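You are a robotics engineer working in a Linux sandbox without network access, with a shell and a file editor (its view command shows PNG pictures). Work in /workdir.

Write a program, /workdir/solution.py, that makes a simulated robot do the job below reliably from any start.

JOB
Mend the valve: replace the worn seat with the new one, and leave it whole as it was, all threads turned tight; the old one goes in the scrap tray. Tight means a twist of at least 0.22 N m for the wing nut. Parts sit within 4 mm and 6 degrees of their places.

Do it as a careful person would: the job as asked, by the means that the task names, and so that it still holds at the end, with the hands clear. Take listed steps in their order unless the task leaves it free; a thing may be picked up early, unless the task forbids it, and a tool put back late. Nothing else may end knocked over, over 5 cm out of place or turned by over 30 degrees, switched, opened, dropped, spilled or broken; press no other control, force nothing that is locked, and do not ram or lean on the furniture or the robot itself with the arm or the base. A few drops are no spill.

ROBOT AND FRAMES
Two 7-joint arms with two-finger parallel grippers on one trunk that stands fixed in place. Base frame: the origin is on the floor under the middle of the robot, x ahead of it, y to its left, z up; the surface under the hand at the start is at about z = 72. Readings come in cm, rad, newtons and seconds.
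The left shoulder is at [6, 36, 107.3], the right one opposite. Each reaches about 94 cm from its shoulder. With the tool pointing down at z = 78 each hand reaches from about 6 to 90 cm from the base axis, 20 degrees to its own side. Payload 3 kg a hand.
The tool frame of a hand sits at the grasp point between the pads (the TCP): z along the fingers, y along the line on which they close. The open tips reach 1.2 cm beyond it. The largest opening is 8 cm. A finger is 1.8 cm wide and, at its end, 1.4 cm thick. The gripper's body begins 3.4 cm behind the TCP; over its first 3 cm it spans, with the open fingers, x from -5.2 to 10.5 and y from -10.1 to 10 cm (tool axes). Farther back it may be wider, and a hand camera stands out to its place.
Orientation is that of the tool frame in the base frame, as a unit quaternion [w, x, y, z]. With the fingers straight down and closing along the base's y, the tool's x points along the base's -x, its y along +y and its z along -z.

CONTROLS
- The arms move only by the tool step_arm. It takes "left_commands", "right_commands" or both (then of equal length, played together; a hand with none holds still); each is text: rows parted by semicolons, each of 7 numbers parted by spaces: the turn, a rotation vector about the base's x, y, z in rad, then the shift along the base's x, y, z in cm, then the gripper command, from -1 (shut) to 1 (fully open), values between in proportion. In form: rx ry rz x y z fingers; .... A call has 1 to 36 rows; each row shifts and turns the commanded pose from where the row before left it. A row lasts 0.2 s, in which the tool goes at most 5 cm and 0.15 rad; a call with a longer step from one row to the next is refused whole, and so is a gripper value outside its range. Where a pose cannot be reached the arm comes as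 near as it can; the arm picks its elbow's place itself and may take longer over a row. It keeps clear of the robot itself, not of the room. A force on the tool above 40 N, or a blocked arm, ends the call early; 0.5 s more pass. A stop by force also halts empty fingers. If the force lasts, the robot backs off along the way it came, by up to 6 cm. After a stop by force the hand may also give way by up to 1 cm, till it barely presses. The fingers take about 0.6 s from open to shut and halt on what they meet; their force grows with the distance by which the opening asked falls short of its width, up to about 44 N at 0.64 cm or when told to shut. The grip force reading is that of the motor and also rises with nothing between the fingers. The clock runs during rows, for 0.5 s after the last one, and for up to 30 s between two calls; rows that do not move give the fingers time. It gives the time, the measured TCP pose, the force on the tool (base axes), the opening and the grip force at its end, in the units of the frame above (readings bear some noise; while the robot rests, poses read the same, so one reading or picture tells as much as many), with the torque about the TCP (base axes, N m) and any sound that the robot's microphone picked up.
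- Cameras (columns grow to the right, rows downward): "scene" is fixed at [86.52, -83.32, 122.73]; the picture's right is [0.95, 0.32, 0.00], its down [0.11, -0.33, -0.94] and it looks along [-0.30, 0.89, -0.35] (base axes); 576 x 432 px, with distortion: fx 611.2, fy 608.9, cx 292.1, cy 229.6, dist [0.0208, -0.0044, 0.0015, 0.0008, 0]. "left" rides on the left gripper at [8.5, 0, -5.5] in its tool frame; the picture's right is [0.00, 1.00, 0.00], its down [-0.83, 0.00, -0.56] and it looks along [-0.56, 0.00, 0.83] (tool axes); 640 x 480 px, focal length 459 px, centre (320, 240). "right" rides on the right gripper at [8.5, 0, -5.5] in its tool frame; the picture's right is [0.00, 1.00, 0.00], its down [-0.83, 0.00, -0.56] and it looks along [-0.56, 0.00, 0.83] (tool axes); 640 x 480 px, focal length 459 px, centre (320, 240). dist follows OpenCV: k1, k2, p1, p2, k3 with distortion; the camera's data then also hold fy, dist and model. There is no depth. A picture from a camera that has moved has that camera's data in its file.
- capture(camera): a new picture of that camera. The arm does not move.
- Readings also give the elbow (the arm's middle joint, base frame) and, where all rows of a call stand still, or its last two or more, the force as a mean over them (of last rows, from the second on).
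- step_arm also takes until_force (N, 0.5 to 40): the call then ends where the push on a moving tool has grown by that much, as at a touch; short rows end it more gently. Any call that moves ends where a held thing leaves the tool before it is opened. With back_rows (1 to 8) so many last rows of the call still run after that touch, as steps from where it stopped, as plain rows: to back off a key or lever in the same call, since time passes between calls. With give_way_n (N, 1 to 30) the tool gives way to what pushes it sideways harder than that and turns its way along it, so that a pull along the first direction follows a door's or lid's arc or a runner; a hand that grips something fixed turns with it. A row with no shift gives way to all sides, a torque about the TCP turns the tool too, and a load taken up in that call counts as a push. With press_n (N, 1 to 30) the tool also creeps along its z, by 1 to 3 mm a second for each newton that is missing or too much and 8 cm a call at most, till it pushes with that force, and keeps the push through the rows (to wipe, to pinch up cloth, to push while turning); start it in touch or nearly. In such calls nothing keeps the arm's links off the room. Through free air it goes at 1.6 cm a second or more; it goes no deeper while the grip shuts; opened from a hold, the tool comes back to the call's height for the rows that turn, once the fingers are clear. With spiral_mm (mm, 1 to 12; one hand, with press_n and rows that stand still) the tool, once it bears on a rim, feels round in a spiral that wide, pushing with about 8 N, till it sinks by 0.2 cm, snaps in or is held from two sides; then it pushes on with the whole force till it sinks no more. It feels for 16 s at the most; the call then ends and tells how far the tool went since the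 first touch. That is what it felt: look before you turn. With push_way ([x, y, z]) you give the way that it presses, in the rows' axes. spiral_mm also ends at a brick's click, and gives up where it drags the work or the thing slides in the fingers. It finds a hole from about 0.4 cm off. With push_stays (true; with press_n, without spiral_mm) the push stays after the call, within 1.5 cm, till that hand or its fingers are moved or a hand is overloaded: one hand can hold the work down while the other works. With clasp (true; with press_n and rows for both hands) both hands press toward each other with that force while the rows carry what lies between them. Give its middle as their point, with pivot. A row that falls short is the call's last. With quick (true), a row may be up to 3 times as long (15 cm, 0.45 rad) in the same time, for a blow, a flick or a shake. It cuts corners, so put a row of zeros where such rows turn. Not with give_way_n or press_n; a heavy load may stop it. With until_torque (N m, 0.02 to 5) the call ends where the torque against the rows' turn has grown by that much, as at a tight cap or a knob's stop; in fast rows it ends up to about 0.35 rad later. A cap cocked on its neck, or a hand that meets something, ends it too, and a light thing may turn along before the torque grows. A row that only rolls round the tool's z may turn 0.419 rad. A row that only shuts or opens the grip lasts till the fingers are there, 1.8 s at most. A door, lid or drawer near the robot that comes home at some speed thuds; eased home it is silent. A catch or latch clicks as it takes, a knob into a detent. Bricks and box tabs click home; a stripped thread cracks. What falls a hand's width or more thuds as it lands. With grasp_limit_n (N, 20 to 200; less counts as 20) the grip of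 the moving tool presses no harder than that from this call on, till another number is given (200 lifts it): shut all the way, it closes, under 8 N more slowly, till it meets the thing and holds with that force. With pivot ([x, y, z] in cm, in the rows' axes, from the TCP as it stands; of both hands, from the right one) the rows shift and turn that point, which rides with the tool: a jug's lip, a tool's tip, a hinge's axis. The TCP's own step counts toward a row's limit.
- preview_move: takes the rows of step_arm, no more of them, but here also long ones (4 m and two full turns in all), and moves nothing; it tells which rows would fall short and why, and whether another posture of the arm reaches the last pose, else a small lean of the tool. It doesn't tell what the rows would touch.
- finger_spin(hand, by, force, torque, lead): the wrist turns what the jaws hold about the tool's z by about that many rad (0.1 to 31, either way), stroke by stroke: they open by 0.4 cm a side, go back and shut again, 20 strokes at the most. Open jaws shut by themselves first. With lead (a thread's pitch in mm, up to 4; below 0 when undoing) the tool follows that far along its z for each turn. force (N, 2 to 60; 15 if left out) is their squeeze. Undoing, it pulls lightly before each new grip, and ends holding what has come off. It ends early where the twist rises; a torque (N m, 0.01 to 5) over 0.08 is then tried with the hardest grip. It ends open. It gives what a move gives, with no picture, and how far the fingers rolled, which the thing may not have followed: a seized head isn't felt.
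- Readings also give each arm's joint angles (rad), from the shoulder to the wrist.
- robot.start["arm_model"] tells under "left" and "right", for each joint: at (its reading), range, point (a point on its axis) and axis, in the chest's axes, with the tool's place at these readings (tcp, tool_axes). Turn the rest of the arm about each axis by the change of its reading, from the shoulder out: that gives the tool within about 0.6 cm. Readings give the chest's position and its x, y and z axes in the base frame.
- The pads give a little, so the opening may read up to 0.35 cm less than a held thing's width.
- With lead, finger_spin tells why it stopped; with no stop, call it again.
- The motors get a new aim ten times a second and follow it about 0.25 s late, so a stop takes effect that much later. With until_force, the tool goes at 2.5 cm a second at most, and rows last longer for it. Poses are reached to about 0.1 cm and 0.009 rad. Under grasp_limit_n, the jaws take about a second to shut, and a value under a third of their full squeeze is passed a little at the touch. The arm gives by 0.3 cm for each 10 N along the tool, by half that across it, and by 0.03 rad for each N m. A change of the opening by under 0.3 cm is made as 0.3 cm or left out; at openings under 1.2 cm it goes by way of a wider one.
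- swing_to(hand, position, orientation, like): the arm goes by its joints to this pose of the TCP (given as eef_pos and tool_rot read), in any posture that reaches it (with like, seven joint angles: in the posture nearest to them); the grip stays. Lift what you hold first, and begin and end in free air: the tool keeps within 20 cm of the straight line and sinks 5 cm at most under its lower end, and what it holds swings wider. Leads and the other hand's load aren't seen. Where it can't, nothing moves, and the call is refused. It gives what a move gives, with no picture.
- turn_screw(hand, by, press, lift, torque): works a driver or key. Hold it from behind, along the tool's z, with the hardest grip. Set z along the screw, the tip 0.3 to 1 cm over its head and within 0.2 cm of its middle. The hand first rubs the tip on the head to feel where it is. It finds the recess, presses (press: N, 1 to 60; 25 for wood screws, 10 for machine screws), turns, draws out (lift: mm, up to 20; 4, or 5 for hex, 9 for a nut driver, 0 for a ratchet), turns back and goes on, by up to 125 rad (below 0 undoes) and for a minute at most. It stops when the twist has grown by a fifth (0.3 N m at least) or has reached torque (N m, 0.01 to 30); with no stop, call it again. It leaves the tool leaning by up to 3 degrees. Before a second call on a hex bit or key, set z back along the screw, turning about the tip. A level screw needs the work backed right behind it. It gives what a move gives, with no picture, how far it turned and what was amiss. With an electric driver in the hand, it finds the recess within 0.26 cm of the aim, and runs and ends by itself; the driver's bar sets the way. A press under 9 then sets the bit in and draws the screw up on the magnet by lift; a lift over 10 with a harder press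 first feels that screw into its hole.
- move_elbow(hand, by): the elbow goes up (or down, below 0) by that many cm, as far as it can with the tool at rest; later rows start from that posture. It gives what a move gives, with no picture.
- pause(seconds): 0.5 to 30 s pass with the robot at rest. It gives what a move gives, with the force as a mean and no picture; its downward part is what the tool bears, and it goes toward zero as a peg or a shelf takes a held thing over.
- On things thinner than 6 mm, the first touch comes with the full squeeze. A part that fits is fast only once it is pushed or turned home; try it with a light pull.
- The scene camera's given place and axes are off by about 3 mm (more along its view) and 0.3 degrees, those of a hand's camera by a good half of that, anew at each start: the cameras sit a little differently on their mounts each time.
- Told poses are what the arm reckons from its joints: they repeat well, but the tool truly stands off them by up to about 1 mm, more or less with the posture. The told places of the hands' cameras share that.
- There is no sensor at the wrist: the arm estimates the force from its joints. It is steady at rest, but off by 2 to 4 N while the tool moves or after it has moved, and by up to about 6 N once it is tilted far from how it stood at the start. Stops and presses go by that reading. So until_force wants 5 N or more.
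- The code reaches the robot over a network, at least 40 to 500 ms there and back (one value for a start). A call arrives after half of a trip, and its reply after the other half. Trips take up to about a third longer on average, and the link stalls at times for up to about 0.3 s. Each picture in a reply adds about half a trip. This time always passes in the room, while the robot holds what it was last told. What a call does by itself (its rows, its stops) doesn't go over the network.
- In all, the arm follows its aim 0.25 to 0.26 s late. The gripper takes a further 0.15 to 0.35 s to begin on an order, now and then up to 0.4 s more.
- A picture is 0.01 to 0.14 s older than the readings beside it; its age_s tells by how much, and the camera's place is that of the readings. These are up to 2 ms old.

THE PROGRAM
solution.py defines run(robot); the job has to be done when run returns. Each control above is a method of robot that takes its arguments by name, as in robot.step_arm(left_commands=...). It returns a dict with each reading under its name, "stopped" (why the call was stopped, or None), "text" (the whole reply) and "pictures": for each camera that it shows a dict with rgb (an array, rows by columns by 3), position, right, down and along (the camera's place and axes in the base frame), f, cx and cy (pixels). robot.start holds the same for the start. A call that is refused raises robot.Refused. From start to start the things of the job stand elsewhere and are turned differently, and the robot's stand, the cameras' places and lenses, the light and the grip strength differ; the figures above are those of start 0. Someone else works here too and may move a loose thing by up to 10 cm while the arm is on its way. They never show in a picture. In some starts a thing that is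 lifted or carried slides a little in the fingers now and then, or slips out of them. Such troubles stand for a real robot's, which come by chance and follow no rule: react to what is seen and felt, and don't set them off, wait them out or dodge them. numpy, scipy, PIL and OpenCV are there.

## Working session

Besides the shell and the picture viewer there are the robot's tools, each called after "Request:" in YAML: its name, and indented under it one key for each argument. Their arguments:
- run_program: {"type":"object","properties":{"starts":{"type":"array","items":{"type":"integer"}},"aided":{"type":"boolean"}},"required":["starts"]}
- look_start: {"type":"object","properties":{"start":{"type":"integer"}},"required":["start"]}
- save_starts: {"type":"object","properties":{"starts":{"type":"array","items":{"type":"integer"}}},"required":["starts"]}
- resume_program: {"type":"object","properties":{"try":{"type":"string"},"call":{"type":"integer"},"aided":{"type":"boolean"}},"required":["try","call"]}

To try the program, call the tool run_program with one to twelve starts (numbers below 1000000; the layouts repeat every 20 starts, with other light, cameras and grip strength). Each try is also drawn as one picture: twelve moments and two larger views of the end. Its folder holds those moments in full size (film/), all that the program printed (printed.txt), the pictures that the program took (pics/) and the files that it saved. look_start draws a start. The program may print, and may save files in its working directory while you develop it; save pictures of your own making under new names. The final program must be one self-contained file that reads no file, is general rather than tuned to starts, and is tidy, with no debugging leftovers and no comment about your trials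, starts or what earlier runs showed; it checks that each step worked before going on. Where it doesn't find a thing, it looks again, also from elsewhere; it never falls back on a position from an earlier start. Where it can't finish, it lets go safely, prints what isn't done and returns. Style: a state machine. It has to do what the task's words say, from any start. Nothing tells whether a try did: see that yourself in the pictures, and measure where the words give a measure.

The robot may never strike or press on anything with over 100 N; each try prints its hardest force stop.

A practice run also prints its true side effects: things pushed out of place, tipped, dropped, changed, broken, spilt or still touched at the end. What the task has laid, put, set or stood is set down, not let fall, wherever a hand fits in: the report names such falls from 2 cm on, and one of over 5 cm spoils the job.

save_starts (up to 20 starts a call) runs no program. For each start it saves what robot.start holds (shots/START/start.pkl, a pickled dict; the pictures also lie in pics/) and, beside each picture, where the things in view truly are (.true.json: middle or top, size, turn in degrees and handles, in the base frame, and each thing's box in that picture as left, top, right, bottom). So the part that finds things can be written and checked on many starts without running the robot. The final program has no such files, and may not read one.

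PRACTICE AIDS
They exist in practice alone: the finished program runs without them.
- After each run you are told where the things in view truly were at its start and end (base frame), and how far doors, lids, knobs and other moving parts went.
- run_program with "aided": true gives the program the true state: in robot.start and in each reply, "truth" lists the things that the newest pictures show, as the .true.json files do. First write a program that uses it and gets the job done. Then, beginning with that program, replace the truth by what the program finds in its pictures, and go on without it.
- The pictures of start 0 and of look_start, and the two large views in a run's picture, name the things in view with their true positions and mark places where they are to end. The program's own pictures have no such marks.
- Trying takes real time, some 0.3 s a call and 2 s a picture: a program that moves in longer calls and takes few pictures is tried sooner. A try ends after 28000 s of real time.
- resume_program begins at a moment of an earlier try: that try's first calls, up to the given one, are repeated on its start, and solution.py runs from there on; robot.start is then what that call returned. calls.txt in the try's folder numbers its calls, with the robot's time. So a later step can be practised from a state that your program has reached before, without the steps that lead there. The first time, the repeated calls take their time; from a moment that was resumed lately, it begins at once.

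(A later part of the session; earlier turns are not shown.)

Request:
run_program:
  starts: [1,2,3,4,5,6,8,9,10,11,12,13]
  aided: true

```text
start 1: the program ran to its end; ended at 832 s after 372 calls; force stops 0; side effects: none; picture: runs/015_start1/film.png
truly, at the start (base frame, cm): new seat middle [60.9, 3.9, 72.8], turned -5.0 degrees; valve barrel middle [70.6, -4.2, 79.0], turned -45.0 degrees; stem guide middle [70.6, -4.2, 82.0], turned -45.0 degrees; outlet cover middle [70.6, -4.2, 84.9], turned -45.0 degrees; wing nut middle [66.0, 0.5, 84.3], turned -45.0 degrees; wing nut middle [75.3, -8.8, 84.3], turned -45.0 degrees; scrap tray middle [46.2, 8.4, 73.2], turned -63.0 degrees
truly, at the end (base frame, cm): new seat middle [70.7, -4.2, 77.3], turned -30.0 degrees; valve barrel middle [70.6, -4.2, 79.0], turned -44.0 degrees; stem guide middle [70.7, -4.2, 82.0], turned -44.0 degrees; outlet cover middle [70.6, -4.1, 84.9], turned -45.0 degrees; wing nut middle [66.0, 0.5, 84.3], turned 177.0 degrees; wing nut middle [75.3, -8.8, 84.3], turned -68.0 degrees; worn seat middle [46.0, 8.6, 73.2], turned -63.0 degrees
The valve has its new seat, both nuts are tight, and the worn seat is in the scrap tray. [c370]
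cpu 16 s, clock 832, calls 372, troubles 0 [c372]

start 2: the program ran to its end; ended at 295 s after 140 calls; force stops 0; side effects: none; picture: runs/015_start2/film.png
truly, at the start (base frame, cm): new seat middle [55.7, -16.2, 72.8], turned -113.0 degrees; valve barrel middle [70.6, -11.2, 79.0], turned -45.0 degrees; stem guide middle [70.6, -11.2, 82.0], turned -45.0 degrees; outlet cover middle [70.6, -11.2, 84.9], turned -45.0 degrees; wing nut middle [66.0, -6.6, 84.3], turned -45.0 degrees; wing nut middle [75.3, -15.9, 84.3], turned -45.0 degrees; scrap top [49.8, 4.0, 72.4], turned -56.0 degrees; scrap tray middle [49.8, 4.0, 73.2], turned -56.0 degrees
truly, at the end (base frame, cm): new seat middle [55.7, -16.2, 72.8], turned -113.0 degrees; valve barrel middle [70.6, -11.2, 79.0], turned -45.0 degrees; stem guide middle [70.6, -11.2, 82.0], turned -45.0 degrees; outlet cover middle [70.6, -11.2, 84.9], turned -45.0 degrees; wing nut middle [66.0, -6.6, 84.3], turned -45.0 degrees; wing nut middle [64.9, -25.9, 73.2], turned -96.0 degrees; scrap top [49.8, 4.0, 72.4], turned -56.0 degrees
Trouble: the second wing nut met something on its way down. [c59]
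Trouble: the second wing nut met something on its way down. [c64]
Trouble: the second wing nut met something on its way down. [c69]
Trouble: the second wing nut met something on its way down. [c74]
Trouble: the second wing nut met something on its way down. [c79]
Trouble: the second wing nut met something on its way down. [c84]
Trouble: the second wing nut met something on its way down. [c89]
Trouble: the second wing nut met something on its way down. [c94]
Trouble: the second wing nut met something on its way down. [c99]
Trouble: the second wing nut met something on its way down. [c104]
Trouble: the second wing nut met something on its way down. [c109]
Trouble: the second wing nut met something on its way down. [c114]
Trouble: the second wing nut met something on its way down. [c119]
Trouble: the second wing nut met something on its way down. [c124]
Trouble: the second wing nut met something on its way down. [c129]
Trouble: the second wing nut met something on its way down. [c134]
Not done: too many steps failed; the new seat is not in its place; the second wing nut is not in its place; the first wing nut is not tight; the worn seat is not in the scrap tray. [c138]
cpu 14 s, clock 295, calls 140, troubles 16 [c140]

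start 3: the program ran to its end; ended at 872 s after 411 calls; force stops 0; side effects: none; picture: runs/015_start3/film.png
truly, at the start (base frame, cm): new seat middle [61.5, 6.1, 72.8], turned 32.0 degrees; valve barrel middle [70.6, -4.2, 79.0], turned -45.0 degrees; stem guide middle [70.6, -4.2, 82.0], turned -45.0 degrees; outlet cover middle [70.6, -4.2, 84.9], turned -45.0 degrees; wing nut middle [66.0, 0.5, 84.3], turned -45.0 degrees; wing nut middle [75.3, -8.8, 84.3], turned -45.0 degrees; scrap top [52.7, 14.4, 72.4], turned -25.0 degrees; leaflet middle [80.1, 17.9, 85.3], turned -50.0 degrees; scrap tray middle [52.7, 14.4, 73.2], turned -25.0 degrees
truly, at the end (base frame, cm): new seat middle [70.7, -4.1, 77.3], turned 25.0 degrees; valve barrel middle [70.6, -4.2, 79.0], turned -45.0 degrees; stem guide middle [70.6, -4.2, 82.0], turned -132.0 degrees; outlet cover middle [70.6, -4.1, 84.9], turned -45.0 degrees; wing nut middle [66.0, 0.5, 84.3], turned -34.0 degrees; wing nut middle [75.3, -8.8, 84.3], turned -36.0 degrees; worn seat middle [52.7, 14.4, 73.2], turned -15.0 degrees; scrap top [52.7, 14.4, 72.4], turned -25.0 degrees
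Trouble: the first wing nut has shifted in the fingers. [c103]
Trouble: the poppet slipped out of the fingers. [c162]
Trouble: the stem guide slipped out of the fingers. [c239]
Trouble: the second wing nut slipped out of the fingers. [c325]
The valve has its new seat, both nuts are tight, and the worn seat is in the scrap tray. [c409]
cpu 34 s, clock 872, calls 411, troubles 4 [c411]

start 4: the program ran to its end; ended at 858 s after 372 calls; force stops 0; side effects: none; picture: runs/015_start4/film.png
truly, at the start (base frame, cm): new seat middle [64.1, -26.7, 72.8], turned 23.0 degrees; valve barrel middle [70.6, -18.3, 79.0], turned -45.0 degrees; stem guide middle [70.6, -18.3, 82.0], turned -45.0 degrees; outlet cover middle [70.6, -18.3, 84.9], turned -45.0 degrees; wing nut middle [66.0, -13.6, 84.3], turned -45.0 degrees; wing nut middle [75.3, -23.0, 84.3], turned -45.0 degrees; scrap top [55.5, -5.6, 72.4], turned -31.0 degrees; scrap tray middle [55.5, -5.6, 73.2], turned -31.0 degrees
truly, at the end (base frame, cm): new seat middle [70.7, -18.3, 77.3], turned -10.0 degrees; valve barrel middle [70.7, -18.3, 79.0], turned -44.0 degrees; stem guide middle [70.6, -18.3, 82.0], turned -43.0 degrees; outlet cover middle [70.6, -18.4, 84.9], turned -45.0 degrees; wing nut middle [66.0, -13.6, 84.3], turned 135.0 degrees; wing nut middle [75.3, -23.0, 84.3], turned 139.0 degrees; worn seat middle [55.4, -5.8, 73.2], turned -41.0 degrees; scrap top [55.5, -5.6, 72.4], turned -31.0 degrees
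The valve has its new seat, both nuts are tight, and the worn seat is in the scrap tray. [c370]
cpu 19 s, clock 858, calls 372, troubles 0 [c372]

start 5: the program ran to its end; ended at 816 s after 384 calls; force stops 0; side effects: none; picture: runs/015_start5/film.png
truly, at the start (base frame, cm): new seat middle [78.3, -13.6, 72.8], turned -173.0 degrees; valve barrel middle [67.1, -7.7, 79.0], turned -45.0 degrees; stem guide middle [67.1, -7.7, 82.0], turned -45.0 degrees; outlet cover middle [67.1, -7.7, 84.9], turned -45.0 degrees; wing nut middle [62.4, -3.0, 84.3], turned -45.0 degrees; wing nut middle [71.8, -12.4, 84.3], turned -45.0 degrees; leaflet middle [82.0, 12.2, 85.3], turned -49.0 degrees; scrap tray middle [52.8, 4.6, 73.2], turned 102.0 degrees
truly, at the end (base frame, cm): valve barrel middle [67.1, -7.7, 79.0], turned -43.0 degrees; stem guide middle [67.0, -7.6, 82.0], turned -47.0 degrees; outlet cover middle [67.0, -7.7, 84.9], turned -45.0 degrees; wing nut middle [62.4, -3.0, 84.3], turned 159.0 degrees; wing nut middle [71.8, -12.4, 84.3], turned 120.0 degrees; worn seat middle [52.7, 4.6, 73.2], turned 22.0 degrees
Trouble: the fingers did not get the new seat. [c185]
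The valve has its new seat, both nuts are tight, and the worn seat is in the scrap tray. [c382]
cpu 17 s, clock 816, calls 384, troubles 1 [c384]

start 6: the program ran to its end; ended at 905 s after 372 calls; force stops 0; side effects: none; picture: runs/015_start6/film.png
truly, at the start (base frame, cm): new seat middle [72.3, 6.4, 72.8], turned -169.0 degrees; valve barrel middle [70.6, -4.2, 79.0], turned -45.0 degrees; stem guide middle [70.6, -4.2, 82.0], turned -45.0 degrees; outlet cover middle [70.6, -4.2, 84.9], turned -45.0 degrees; wing nut middle [66.0, 0.5, 84.3], turned -45.0 degrees; wing nut middle [75.3, -8.8, 84.3], turned -45.0 degrees; scrap top [53.9, 0.3, 72.4], turned -83.0 degrees; scrap tray middle [53.9, 0.3, 73.2], turned -83.0 degrees
truly, at the end (base frame, cm): new seat middle [70.7, -4.2, 77.3], turned -154.0 degrees; valve barrel middle [70.7, -4.1, 79.0], turned -44.0 degrees; stem guide middle [70.8, -4.1, 82.0], turned -43.0 degrees; outlet cover middle [70.6, -4.2, 84.9], turned -45.0 degrees; wing nut middle [66.0, 0.5, 84.3], turned -51.0 degrees; wing nut middle [75.3, -8.8, 84.3], turned -90.0 degrees; worn seat middle [54.1, 0.3, 73.2], turned -82.0 degrees; scrap top [53.9, 0.3, 72.4], turned -83.0 degrees
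The valve has its new seat, both nuts are tight, and the worn seat is in the scrap tray. [c370]
cpu 17 s, clock 905, calls 372, troubles 0 [c372]

start 8: the program ran to its end; ended at 837 s after 382 calls; force stops 0; side effects: none; picture: runs/015_start8/film.png
truly, at the start (base frame, cm): new seat middle [70.7, -21.2, 72.8], turned -151.0 degrees; valve barrel middle [63.6, -11.2, 79.0], turned -45.0 degrees; stem guide middle [63.6, -11.2, 82.0], turned -45.0 degrees; outlet cover middle [63.6, -11.2, 84.9], turned -45.0 degrees; wing nut middle [58.9, -6.6, 84.3], turned -45.0 degrees; wing nut middle [68.2, -15.9, 84.3], turned -45.0 degrees; scrap top [48.7, -2.5, 72.4], turned -46.0 degrees; leaflet middle [82.0, 8.5, 85.3], turned -40.0 degrees
truly, at the end (base frame, cm): valve barrel middle [63.6, -11.3, 79.0], turned -46.0 degrees; stem guide middle [63.5, -11.2, 82.0], turned -46.0 degrees; outlet cover middle [63.7, -11.3, 84.9], turned -45.0 degrees; wing nut middle [58.9, -6.6, 84.3], turned 139.0 degrees; wing nut middle [68.2, -15.9, 84.3], turned 147.0 degrees; worn seat middle [48.6, -2.6, 73.2], turned -55.0 degrees; scrap top [48.7, -2.5, 72.4], turned -46.0 degrees
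Trouble: the stem guide slipped out of the fingers. [c238]
The valve has its new seat, both nuts are tight, and the worn seat is in the scrap tray. [c380]
cpu 17 s, clock 837, calls 382, troubles 1 [c382]

start 9: the program ran to its end; ended at 827 s after 376 calls; force stops 0; side effects: none; picture: runs/015_start9/film.png
truly, at the start (base frame, cm): new seat middle [53.3, 49.3, 72.8], turned 66.0 degrees; valve barrel middle [62.9, 42.0, 79.0], turned 0.0 degrees; stem guide middle [62.9, 42.0, 82.0], turned 0.0 degrees; outlet cover middle [62.9, 42.0, 84.9], turned 0.0 degrees; wing nut middle [56.3, 42.0, 84.3], turned 0.0 degrees; wing nut middle [69.5, 42.0, 84.3], turned 0.0 degrees; scrap top [45.6, 29.6, 72.4], turned -34.0 degrees; leaflet middle [59.5, 69.2, 85.3], turned -3.0 degrees; scrap tray middle [45.6, 29.6, 73.2], turned -34.0 degrees
truly, at the end (base frame, cm): valve barrel middle [62.9, 42.0, 79.0], turned 0.0 degrees; stem guide middle [62.8, 41.9, 82.0], turned -1.0 degrees; outlet cover middle [62.8, 41.9, 84.9], turned 0.0 degrees; wing nut middle [56.3, 42.0, 84.3], turned 58.0 degrees; wing nut middle [69.5, 42.0, 84.3], turned -160.0 degrees; worn seat middle [45.5, 29.7, 73.2], turned -42.0 degrees; scrap top [45.6, 29.6, 72.4], turned -34.0 degrees; scrap tray middle [45.6, 29.6, 73.2], turned -34.0 degrees
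The valve has its new seat, both nuts are tight, and the worn seat is in the scrap tray. [c374]
cpu 17 s, clock 827, calls 376, troubles 0 [c376]

start 10: the program ran to its end; ended at 964 s after 402 calls; force stops 0; side effects: none; picture: runs/015_start10/film.png
truly, at the start (base frame, cm): new seat middle [70.3, -23.0, 72.8], turned 147.0 degrees; valve barrel middle [70.6, -4.2, 79.0], turned -45.0 degrees; stem guide middle [70.6, -4.2, 82.0], turned -45.0 degrees; outlet cover middle [70.6, -4.2, 84.9], turned -45.0 degrees; wing nut middle [66.0, 0.5, 84.3], turned -45.0 degrees; wing nut middle [75.3, -8.8, 84.3], turned -45.0 degrees; scrap top [56.6, 4.9, 72.4], turned -175.0 degrees; leaflet middle [84.6, 15.3, 85.3], turned -45.0 degrees; scrap tray middle [56.6, 4.9, 73.2], turned -175.0 degrees
truly, at the end (base frame, cm): valve barrel middle [70.6, -4.2, 79.0], turned -42.0 degrees; stem guide middle [70.7, -4.2, 82.0], turned -43.0 degrees; outlet cover middle [70.6, -4.2, 84.9], turned -45.0 degrees; wing nut middle [66.0, 0.5, 84.3], turned -177.0 degrees; wing nut middle [75.3, -8.8, 84.3], turned 128.0 degrees; worn seat middle [56.3, 4.9, 73.2], turned 105.0 degrees; scrap top [56.6, 4.9, 72.4], turned -175.0 degrees
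Trouble: the cover met something on its way down. [c119]
Trouble: the cover slipped out of the fingers. [c121]
Trouble: the stem guide slipped out of the fingers. [c240]
Trouble: the stem guide slipped out of the fingers. [c252]
The valve has its new seat, both nuts are tight, and the worn seat is in the scrap tray. [c400]
cpu 18 s, clock 963, calls 402, troubles 4 [c402]

start 11: the program ran to its end; ended at 864 s after 372 calls; force stops 1, the hardest at 40 N; side effects: none; picture: runs/015_start11/film.png
truly, at the start (base frame, cm): new seat middle [65.3, -26.3, 72.8], turned -110.0 degrees; valve barrel middle [70.6, -11.2, 79.0], turned -45.0 degrees; stem guide middle [70.6, -11.2, 82.0], turned -45.0 degrees; outlet cover middle [70.6, -11.2, 84.9], turned -45.0 degrees; wing nut middle [66.0, -6.6, 84.3], turned -45.0 degrees; wing nut middle [75.3, -15.9, 84.3], turned -45.0 degrees; scrap top [63.2, 16.8, 72.4], turned -46.0 degrees; scrap tray middle [63.2, 16.8, 73.2], turned -46.0 degrees
truly, at the end (base frame, cm): valve barrel middle [70.7, -11.2, 79.0], turned -47.0 degrees; stem guide middle [70.7, -11.3, 82.1], turned -43.0 degrees; outlet cover middle [70.8, -11.3, 84.9], turned -45.0 degrees; wing nut middle [66.0, -6.6, 84.4], turned -30.0 degrees; wing nut middle [75.3, -15.9, 84.3], turned -177.0 degrees; worn seat middle [63.0, 16.8, 73.2], turned -45.0 degrees; scrap top [63.2, 16.8, 72.4], turned -46.0 degrees; scrap tray middle [63.2, 16.8, 73.2], turned -46.0 degrees; leaflet middle [88.8, -5.3, 85.3], turned -45.0 degrees
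Trouble: the fingers did not get the first wing nut again. [c299]
The valve has its new seat, both nuts are tight, and the worn seat is in the scrap tray. [c371]
cpu 17 s, clock 864, calls 372, troubles 1 [c372]

start 12: the program ran to its end; ended at 813 s after 388 calls; force stops 0; side effects: none; picture: runs/015_start12/film.png
truly, at the start (base frame, cm): new seat middle [67.0, -12.1, 72.8], turned 162.0 degrees; valve barrel middle [70.6, -4.2, 79.0], turned -45.0 degrees; stem guide middle [70.6, -4.2, 82.0], turned -45.0 degrees; outlet cover middle [70.6, -4.2, 84.9], turned -45.0 degrees; wing nut middle [66.0, 0.5, 84.3], turned -45.0 degrees; wing nut middle [75.3, -8.8, 84.3], turned -45.0 degrees; scrap top [49.9, 1.3, 72.4], turned -13.0 degrees; scrap tray middle [49.9, 1.3, 73.2], turned -13.0 degrees; leaflet middle [90.1, 5.8, 85.3], turned -55.0 degrees
truly, at the end (base frame, cm): new seat middle [70.6, -4.2, 77.3], turned -162.0 degrees; valve barrel middle [70.7, -4.2, 79.0], turned -45.0 degrees; stem guide middle [70.7, -4.2, 82.0], turned -47.0 degrees; outlet cover middle [70.6, -4.3, 84.9], turned -45.0 degrees; wing nut middle [66.0, 0.5, 84.3], turned 159.0 degrees; wing nut middle [75.3, -8.8, 84.3], turned 121.0 degrees; worn seat middle [49.7, 1.9, 73.2], turned -13.0 degrees; scrap top [49.9, 1.3, 72.4], turned -13.0 degrees
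The valve has its new seat, both nuts are tight, and the worn seat is in the scrap tray. [c386]
cpu 18 s, clock 813, calls 388, troubles 0 [c388]

start 13: the program ran to its end; ended at 147 s after 62 calls; force stops 0; side effects: none; picture: runs/015_start13/film.png
truly, at the start (base frame, cm): new seat middle [69.8, -17.7, 72.8], turned 130.0 degrees; valve barrel middle [70.6, -4.2, 79.0], turned -45.0 degrees; stem guide middle [70.6, -4.2, 82.0], turned -45.0 degrees; outlet cover middle [70.6, -4.2, 84.9], turned -45.0 degrees; wing nut middle [66.0, 0.5, 84.3], turned -45.0 degrees; wing nut middle [75.3, -8.8, 84.3], turned -45.0 degrees; scrap top [56.5, 5.6, 72.4], turned -45.0 degrees; scrap tray middle [56.5, 5.6, 73.2], turned -45.0 degrees; leaflet middle [85.8, 16.9, 85.3], turned -61.0 degrees
truly, at the end (base frame, cm): new seat middle [69.8, -17.7, 72.8], turned 130.0 degrees; valve poppet middle [70.6, -4.2, 80.5], turned -45.0 degrees; valve barrel middle [70.6, -4.2, 79.0], turned -45.0 degrees; stem guide middle [70.6, -4.2, 82.0], turned -45.0 degrees; outlet cover middle [70.6, -4.2, 84.9], turned -45.0 degrees; wing nut middle [66.0, 0.5, 84.3], turned -45.0 degrees; wing nut middle [75.3, -8.8, 85.1], turned 5.0 degrees; scrap top [56.5, 5.6, 72.4], turned -45.0 degrees; leaflet middle [85.8, 16.9, 85.3], turned -61.0 degrees; scrap tray middle [56.5, 5.6, 73.2], turned -45.0 degrees; test cube middle [84.4, -46.2, 74.5], turned -48.0 degrees
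Trouble: the second wing nut slipped out of the fingers. [c56]
Traceback (most recent call last):
  File "solution.py", line 1730, in run
    _trun(job)
    ~~~~~^^^^^
  File "solution.py", line 1717, in _trun
    try: state = state()
                 ~~~~~^^
  File "solution.py", line 1210, in seek
    fits = [self.sight(part, shot, spread, home) for shot in shots for spread in (ON_VALVE, ASKEW)]
            ~~~~~~~~~~^^^^^^^^^^^^^^^^^^^^^^^^^^
  File "solution.py", line 1671, in _tsight
    print('    sight c%d %s %.2f %s d%s' % (_T['calls'], thing.name, f.score, _tp(f.pose), _r(f.pose.p - thing.pose.p)), _truth(thing.name))
                                                                                                         ^^^^^^^^^^^^
AttributeError: 'NoneType' object has no attribute 'p'
Traceback (most recent call last):
  File "solution.py", line 1730, in run
    _trun(job)
    ~~~~~^^^^^
  File "solution.py", line 1717, in _trun
    try: state = state()
                 ~~~~~^^
  File "solution.py", line 1210, in seek
    fits = [self.sight(part, shot, spread, home) for shot in shots for spread in (ON_VALVE, ASKEW)]
            ~~~~~~~~~~^^^^^^^^^^^^^^^^^^^^^^^^^^
  File "solution.py", line 1671, in _tsight
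    print('    sight c%d %s %.2f %s d%s' % (_T['calls'], thing.name, f.score, _tp(f.pose), _r(f.pose.p - thing.pose.p)), _truth(thing.name))
                                                                                                         ^^^^^^^^^^^^
AttributeError: 'NoneType' object has no attribute 'p'
 [c62]
cpu 6 s, clock 146, calls 62, troubles 1 [c62]
```

```bash
cd /workdir && ls && wc -l src/*.py dev/*.py && cat build.sh && ls runs | tail -30
```

```text
build.sh
dev
pics
runs
shots
solution.py
src
start0
tmp
    96 src/00_head.py
   133 src/10_shape.py
   158 src/20_parts.py
   273 src/30_vision.py
   182 src/40_hand.py
   170 src/50_bench.py
   610 src/60_job.py
    62 dev/base.py
    16 dev/e1.py
    16 dev/e2.py
    31 dev/e3.py
    28 dev/e4.py
    25 dev/e5.py
    16 dev/e6.py
    19 dev/e7.py
     7 dev/ed.py
     9 dev/lay.py
     7 dev/lf.py
    25 dev/lf2.py
    11 dev/m0.py
     7 dev/m1.py
    36 dev/m2.py
     9 dev/mont.py
    47 dev/plan.py
     3 dev/res.py
    50 dev/shapes_fit.py
    26 dev/t1.py
    17 dev/t2.py
    21 dev/t3.py
    23 dev/tools.py
   123 dev/trace.py
    19 dev/viz.py
  2275 total
#!/bin/bash
# build.sh [final] | [extra python line ...]
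cd /workdir
if [ "$1" = final ]; then cat src/*.py > solution.py; else cat src/*.py dev/trace.py > solution.py; for l in "$@"; do echo "$l" >> solution.py; done; fi
python3 -c "import ast;ast.parse(open('solution.py').read())" && wc -l solution.py
004_start0
005_start0
006_start0
007_start0
008_start0
009_start0
010_start0
011_start0
011_start11
011_start14
011_start15
011_start7
011_start9
012_start0
013_start0
013_start15
013_start9
014_start0
015_start1
015_start10
015_start11
015_start12
015_start13
015_start2
015_start3
015_start4
015_start5
015_start6
015_start8
015_start9
```

```bash
cd /workdir && cat src/00_head.py src/10_shape.py src/20_parts.py
```

```text
"""Mend the valve: take it apart, scrap the worn seat, fit the new one, and build it up again.

Every part is known by its shape. Its pose, on the bench, on the valve or in the fingers, comes
from fitting the outline of that shape to the edges in the hand camera's pictures.
Lengths are in cm, angles in rad, forces in N.
"""
import contextlib
import itertools
import math

import cv2
import numpy as np
from scipy import ndimage
from scipy.spatial.transform import Rotation

PI = math.pi
UP = np.array([0.0, 0.0, 1.0])


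# ---------------------------------------------------------------------------------- geometry

def vec(*values):
    return np.array(values, float)


def turn(rotvec):
    return Rotation.from_rotvec(rotvec).as_matrix()


def rotvec(matrix):
    return Rotation.from_matrix(matrix).as_rotvec()


def unit(v):
    return v / np.maximum(np.linalg.norm(v, axis=-1, keepdims=True), 1e-9)


def wrap(angle, period=2 * PI):
    return (angle + period / 2) % period - period / 2


def bearing(v):
    return math.atan2(v[1], v[0])


def level(angle):
    return vec(math.cos(angle), math.sin(angle), 0.0)


def ring(count):
    """So many level unit vectors, evenly spread."""
    return np.array([level(2 * PI * k / count) for k in range(count)])


def apart(a, b):
    """Distance between two points as seen from above."""
    return math.hypot(a[0] - b[0], a[1] - b[1])


class Pose:
    """A rigid placement: calling it maps local points outward, back() maps them inward."""

    def __init__(self, p=(0, 0, 0), R=None):
        self.p = np.array(p, float)
        self.R = np.eye(3) if R is None else R

    @staticmethod
    def upright(p, yaw=0.0):
        return Pose(p, turn(UP * yaw))

    def __call__(self, points):
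        return np.asarray(points, float) @ self.R.T + self.p

    def back(self, points):
        return (np.asarray(points, float) - self.p) @ self.R

    def __mul__(self, other):
        return Pose(self(other.p), self.R @ other.R)

    def inverse(self):
        return Pose(-self.p @ self.R, self.R.T)

    def shifted(self, by):
        return Pose(self.p + by, self.R)

    def turned(self, by, about):
        R = turn(by)
        return Pose(about + R @ (self.p - about), R @ self.R)

    @property
    def yaw(self):
        return bearing(self.R[:, 0])

    @property
    def tilt(self):
        return math.acos(np.clip(self.R[2, 2], -1, 1))


# ------------------------------------------------------------------------------------ shapes

GREY, ORANGE, RED, BLUE, ANY = range(5)


class Shape:
    """Solids (upright tubes and convex blocks) that hide things, edges that show, and painted skin points.

    period is the turn about z after which it looks the same, 0 if it is round; cue is its telltale paint.
    """

    SKIN = 0.04

    def __init__(self, gap, period=0.0, cue=GREY):
        self.gap, self.period, self.cue, self.paint = gap, period, cue, cue
        self.tubes, self.blocks = [], []
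        self.points, self.tangents, self.facings, self.skin = np.zeros((4, 0, 3))
        self.bulges, self.paints = np.zeros(0), np.zeros(0, int)

    @property
    def radius(self):
        return np.hypot(*self.skin[:, :2].T).max()

    @property
    def height(self):
        return self.skin[:, 2].max()

    def _edge(self, points, tangents, bulge=0.0, facing=(0, 0, 0)):
        """With a bulge, the edge is the limb of a rod about the points; with facing, of a quarter rod."""
        for b in (bulge, -bulge) if bulge else (0.0,):
            self.points = np.vstack([self.points, points])
            self.tangents = np.vstack([self.tangents, tangents])
            self.facings = np.vstack([self.facings, np.tile(unit(vec(*facing)), (len(points), 1))])
            self.bulges = np.append(self.bulges, np.full(len(points), b))

    def _coat(self, points):
        self.skin = np.vstack([self.skin, points])
        self.paints = np.append(self.paints, np.full(len(points), self.paint))

    def _between(self, a, b):
        return np.linspace(a, b, math.ceil(np.max(np.linalg.norm(np.atleast_2d(b - a), axis=1)) / (2.5 * self.gap)) + 1)

    def line(self, a, b, bulge=0.0, facing=(0, 0, 0)):
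        a, b = vec(*a), vec(*b)
        n = max(1, round(np.linalg.norm(b - a) / self.gap))
        self._edge(a + np.outer((np.arange(n) + 0.5) / n, b - a), np.tile(unit(b - a), (n, 1)), bulge, facing)

    def circle(self, r, z, x=0.0, y=0.0):
        out = ring(max(12, round(2 * PI * r / self.gap)))
        self._edge(r * out + (x, y, z), np.cross(UP, out))

    def tube(self, r, z0, z1, bore=0.0, x=0.0, limbs=True):
        self.tubes.append((x, bore, r, z0, z1))
        if limbs:
            self.line((x, 0, z0), (x, 0, z1), r)
        out = ring(max(6, round(2.5 * r / self.gap)))
        for z in self._between(z0, z1):
            self._coat(r * out + (x, 0, z))
        self._coat((r + bore) / 2 * out + (x, 0, z1))

    def prism(self, corners, through, edges=None):
        """A convex face swept along a vector; edges names the face's sides that show."""
        corners, through = np.array(corners, float), vec(*through)
        ends = np.roll(corners, -1, 0)
        normals = unit(np.cross(ends - corners, through))
        normals *= np.sign(np.sum(normals * (corners - corners.mean(0)), 1))[:, None]
        normals = np.vstack([normals, -unit(through), unit(through)])
        self.blocks.append((normals, np.sum(normals * np.vstack([corners, corners[0], corners[0] + through]), 1)))
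        for i in range(len(corners)) if edges is None else edges:
            self.line(corners[i], ends[i])
            self.line(corners[i] + through, ends[i] + through)
        rim = np.vstack([self._between(a, b)[:-1] for a, b in zip(corners, ends)])
        self._coat(np.vstack(self._between(rim, rim + through)))
        if len(corners) == 4:
            self._coat(np.vstack(self._between(self._between(*corners[:2]), self._between(*corners[:1:-1]))) + through)

    def box(self, x, y, z, edges=None):
        self.prism([(x[0], y[0], z[0]), (x[1], y[0], z[0]), (x[1], y[1], z[0]), (x[0], y[1], z[0])],
                   (0, 0, z[1] - z[0]), edges)

    def slab(self, x, y, z0, z1, r):
        """A plate of these half sizes whose edges are rounded by r."""
        self.box((0.3 * r - x, x - 0.3 * r), (0.3 * r - y, y - 0.3 * r), (z0 + 0.3 * r, z1 - 0.3 * r), ())
        for z, up in ((z0 + r, -1), (z1 - r, 1)):
            for s in (-1, 1):
                self.line((0.5 - x, s * (y - r), z), (x - 0.5, s * (y - r), z), r, (0, s, up))
                self.line((s * (x - r), 0.5 - y, z), (s * (x - r), y - 0.5, z), r, (s, 0, up))

    def stack(self, other, z):
        """Take in another shape, standing at this height."""
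        self.tubes += [(x, bore, r, z0 + z, z1 + z) for x, bore, r, z0, z1 in other.tubes]
        self.blocks += [(normals, offsets + normals[:, 2] * z) for normals, offsets in other.blocks]
        for name in ("points", "skin", "tangents", "facings", "bulges", "paints"):
            more = getattr(other, name) + UP * z if name in ("points", "skin") else getattr(other, name)
            setattr(self, name, np.concatenate([getattr(self, name), more]))

    def hides(self, points, eye):
        """Which points have a solid of this shape between them and the eye."""
        ray = eye - points
        ray[np.abs(ray) < 1e-9] = 1e-9
        hidden = np.zeros(len(points), bool)
        for normals, offsets in self.blocks:
            rate = ray @ normals.T
            t = (offsets - self.SKIN - points @ normals.T) / np.where(np.abs(rate) < 1e-9, 1e-9, rate)
            enter = np.where(rate <= -1e-9, t, 0).max(1).clip(0)
            hidden |= enter < np.where(rate > -1e-9, t, 1).min(1)
        flat = np.sum(ray[:, :2] ** 2, 1)
        for x, bore, r, z0, z1 in self.tubes:
            rel = points[:, :2] - (x, 0)
            mid = -np.sum(rel * ray[:, :2], 1) / flat
            miss = np.sum(rel ** 2, 1) - mid ** 2 * flat
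            half = np.sqrt(np.maximum((r - self.SKIN) ** 2 - miss, 0) / flat)
            ta, tb = (z0 + self.SKIN - points[:, 2]) / ray[:, 2], (z1 - self.SKIN - points[:, 2]) / ray[:, 2]
            enter = np.maximum(np.minimum(ta, tb), mid - half).clip(0)
            leave = np.minimum(np.minimum(np.maximum(ta, tb), mid + half), 1)
            hit = enter < leave
            if bore:
                half = np.sqrt(np.maximum((bore + self.SKIN) ** 2 - miss, 0) / flat)
                hit &= (enter < mid - half) | (leave > mid + half)
            hidden |= hit
        return hidden

    def outline(self, eye):
        """The edge points that can be seen from the eye, and their tangents."""
        side = np.cross(self.tangents, eye - self.points)
        sine = (self.bulges / np.maximum(np.linalg.norm(side, axis=1), 1e-6)).clip(-1, 1)[:, None]
        out = self.bulges[:, None] * (np.sqrt(1 - sine ** 2) * unit(side) + sine * np.cross(unit(side), self.tangents))
        points = self.points + out
        shown = np.sum((unit(out) - 0.7 * self.facings) * self.facings, 1) >= 0
        shown &= ~self.hides(points, eye)
        return points[shown], self.tangents[shown]


# ------------------------------------------------------------------------------------- things

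STUD, STUD_TOP = 6.6, 12.15
PITCH, THREAD = 0.125, 0.8
TRAY_FLOOR = 0.4


def body_shape():
    s = Shape(0.3, PI, ORANGE)
    s.slab(8.0, 3.1, 3.5, 4.5, 0.37)
    s.tube(2.6, 0.59, 3.5)
    s.circle(2.6, 0.59)
    s.paint = GREY
    s.slab(8.43, 4.43, 0, 0.59, 0.1)
    for side in (-1, 1):
        s.tube(0.4, 4.5, STUD_TOP - 0.1, x=side * STUD)
        s.circle(0.3, STUD_TOP, side * STUD)
        s.circle(0.32, 0.69, side * 7.23, 3.3)
        s.circle(0.32, 0.69, side * 7.23, -3.3)
    s.paint = ANY
    s.box((-1.3, 1.3), (-5.2, 5.2), (0.8, 3.4), ())
    s.tube(1.0, 4.5, 4.8, limbs=False)
    s.circle(1.0, 4.5)
    return s


def seat_shape(paint):
    s = Shape(0.2, cue=paint)
    s.tube(2.1, 0, 1.4, 1.09)
    s.tube(1.9, 1.4, 1.6, 1.29, limbs=False)
    for r, z in ((2.1, 0.03), (2.1, 1.4), (1.9, 1.6), (1.29, 1.6), (1.09, 1.4)):
        s.circle(r, z)
    return s


def poppet_shape():
    s = Shape(0.2, cue=RED)
    s.tube(1.7, 0.8, 1.41)
    s.paint = GREY
    s.tube(1.0, 0, 0.8)
    s.tube(0.6, 1.75, 6.0)
    s.tube(0.4, 1.41, 6.4, limbs=False)
    for r, z in ((1.7, 0.8), (1.7, 1.41), (0.6, 1.75), (0.4, 6.4)):
        s.circle(r, z)
    return s


def barrel_shape():
    s = Shape(0.25, cue=ORANGE)
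    s.tube(2.8, 0, 5, 2.37)
    for r, z in ((2.8, 0), (2.8, 5), (2.37, 5)):
        s.circle(r, z)
    return s


def guide_shape():
    s = Shape(0.25, PI / 2, ORANGE)
    for out in ring(4):
        for side in (-0.15, 0.15):
            s.line(*(r * out + side * np.cross(UP, out) + 1.3 * UP for r in (1.1, 1.6)))
    s.tube(2.15, 0, 0.5, 1.61, limbs=False)
    s.tube(2.8, 0.5, 1.3, 1.61)
    s.tube(1.1, 0.5, 2.1, 0.76, limbs=False)
    for r, z in ((2.8, 0.5), (2.8, 1.3), (1.61, 1.3), (1.1, 2.1), (0.76, 2.1)):
        s.circle(r, z)
    return s


def cover_shape():
    s = Shape(0.3, PI)
    s.box((-8, 8), (-2.8, 2.8), (0, 0.8))
    s.tube(1.75, 0.8, 2.8, 1.34)
    s.tube(1.81, 2.8, 5.0, 1.34)
    s.tube(1.7, 5.0, 5.2, 1.34, limbs=False)
    for r, z, x in ((1.75, 0.8, 0), (1.7, 5.2, 0), (1.34, 5.2, 0), (0.56, 0.8, STUD), (0.56, 0.8, -STUD)):
        s.circle(r, z, x)
    return s


def nut_shape():
    s = Shape(0.15, PI)
    s.tube(0.9, 0, 1.27, 0.45)
    for r, z in ((0.9, 0), (0.9, 1.27), (0.45, 1.27)):
        s.circle(r, z)
    wing = ((0.8, 0.39), (1.32, 0.39), (2.19, 1.73), (1.85, 2.55), (1.63, 2.55), (0.74, 1.32))
    for side in (-1, 1):
        s.prism([(side * x, -0.15, z) for x, z in wing], (0, 0.3, 0), range(5))
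    return s


def tray_shape():
    s = Shape(0.4, PI, RED)
    s.box((-4.6, 4.6), (-5.6, 5.6), (0, TRAY_FLOOR), ())
    for k in (-1, 1):
        s.box((-4.2, 4.2), (k * 5.7, k * 6.0), (0, 2.5), ())
        s.box((k * 4.7, k * 5.0), (-5.2, 5.2), (0, 2.5), ())
        for inset, z in ((0, 0.1), (0, 2.45), (0.3, 2.45)):
            s.line((-3.9, k * (6 - inset), z), (3.9, k * (6 - inset), z))
            s.line((k * (5 - inset), -4.9, z), (k * (5 - inset), 4.9, z))
    return s


def leaflet_shape():
    """A board that leans back; the origin is the middle of its foot."""
    s = Shape(0.7, 2 * PI, ANY)

    def at(x, up):
        return x, 0.5 * up, 0.15 + 0.866 * up

    s.prism([at(x, up) + vec(0, 0.26, -0.15) for x, up in ((-21, 0), (21, 0), (21, 30), (-21, 30))], (0, -0.26, 0.15))
    s.box((-21, 21), (0.5, 19.3), (0, 0.2), ())
    for x0, x1, low, high in ((-20.2, 20.2, 0.9, 9.65), (-20.2, 0, 18.4, 27.2), (4.5, 16.1, 1.25, 7.3)):
        for a, b in (((x0, low), (x1, low)), ((x0, high), (x1, high)), ((x0, low), (x0, high)), ((x1, low), (x1, high))):
            s.line(at(*a), at(*b))
    s.line(at(0, 0.9), at(0, 18.4))
    return s


def finger_shape(width):
    s = Shape(1.0)
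    for side in (-1, 1):
        profile = ((0.05, 1.3), (1.5, 1.3), (2.8, -2), (2.8, -6), (0.05, -6))
        s.prism([(-1.1, side * (width / 2 + y), z) for y, z in profile], (2.2, 0, 0), ())
    return s


class Thing:
    """Something on the bench. Once it is missed, its pose is None and last_seen tells where it was."""

    def __init__(self, name, shape):
        self.name, self.shape = name, shape
        self.pose = self.last_seen = None

    def miss(self):
        self.pose, self.last_seen = None, self.pose.p


class Part(Thing):
    """A loose part. home is its foot in the valve's frame, grip the height of the grasp over its foot,
    width what the pads meet there, and across the tool's heading in its frame if only one will do.
    Its place is "valve", "askew" (on the valve, but not home), "bench", "tray" or "hand"."""

    def __init__(self, name, shape, home, grip, width, across=None):
        super().__init__(name, shape)
        self.home, self.grip, self.width, self.across = Pose(home), grip, width, across
        self.opening = width + 1.4
        self.place = "valve"
        self.misses = 0


class Nut(Part):
    """travel is how far it stands over the cover; twist is what it was last turned tight with."""

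    def __init__(self, name, side):
        super().__init__(name, nut_shape(), (side * STUD, 0, 11.1), 1.45, 1.7, across=0.0)
        self.travel, self.twist = 0.0, 0.0
```

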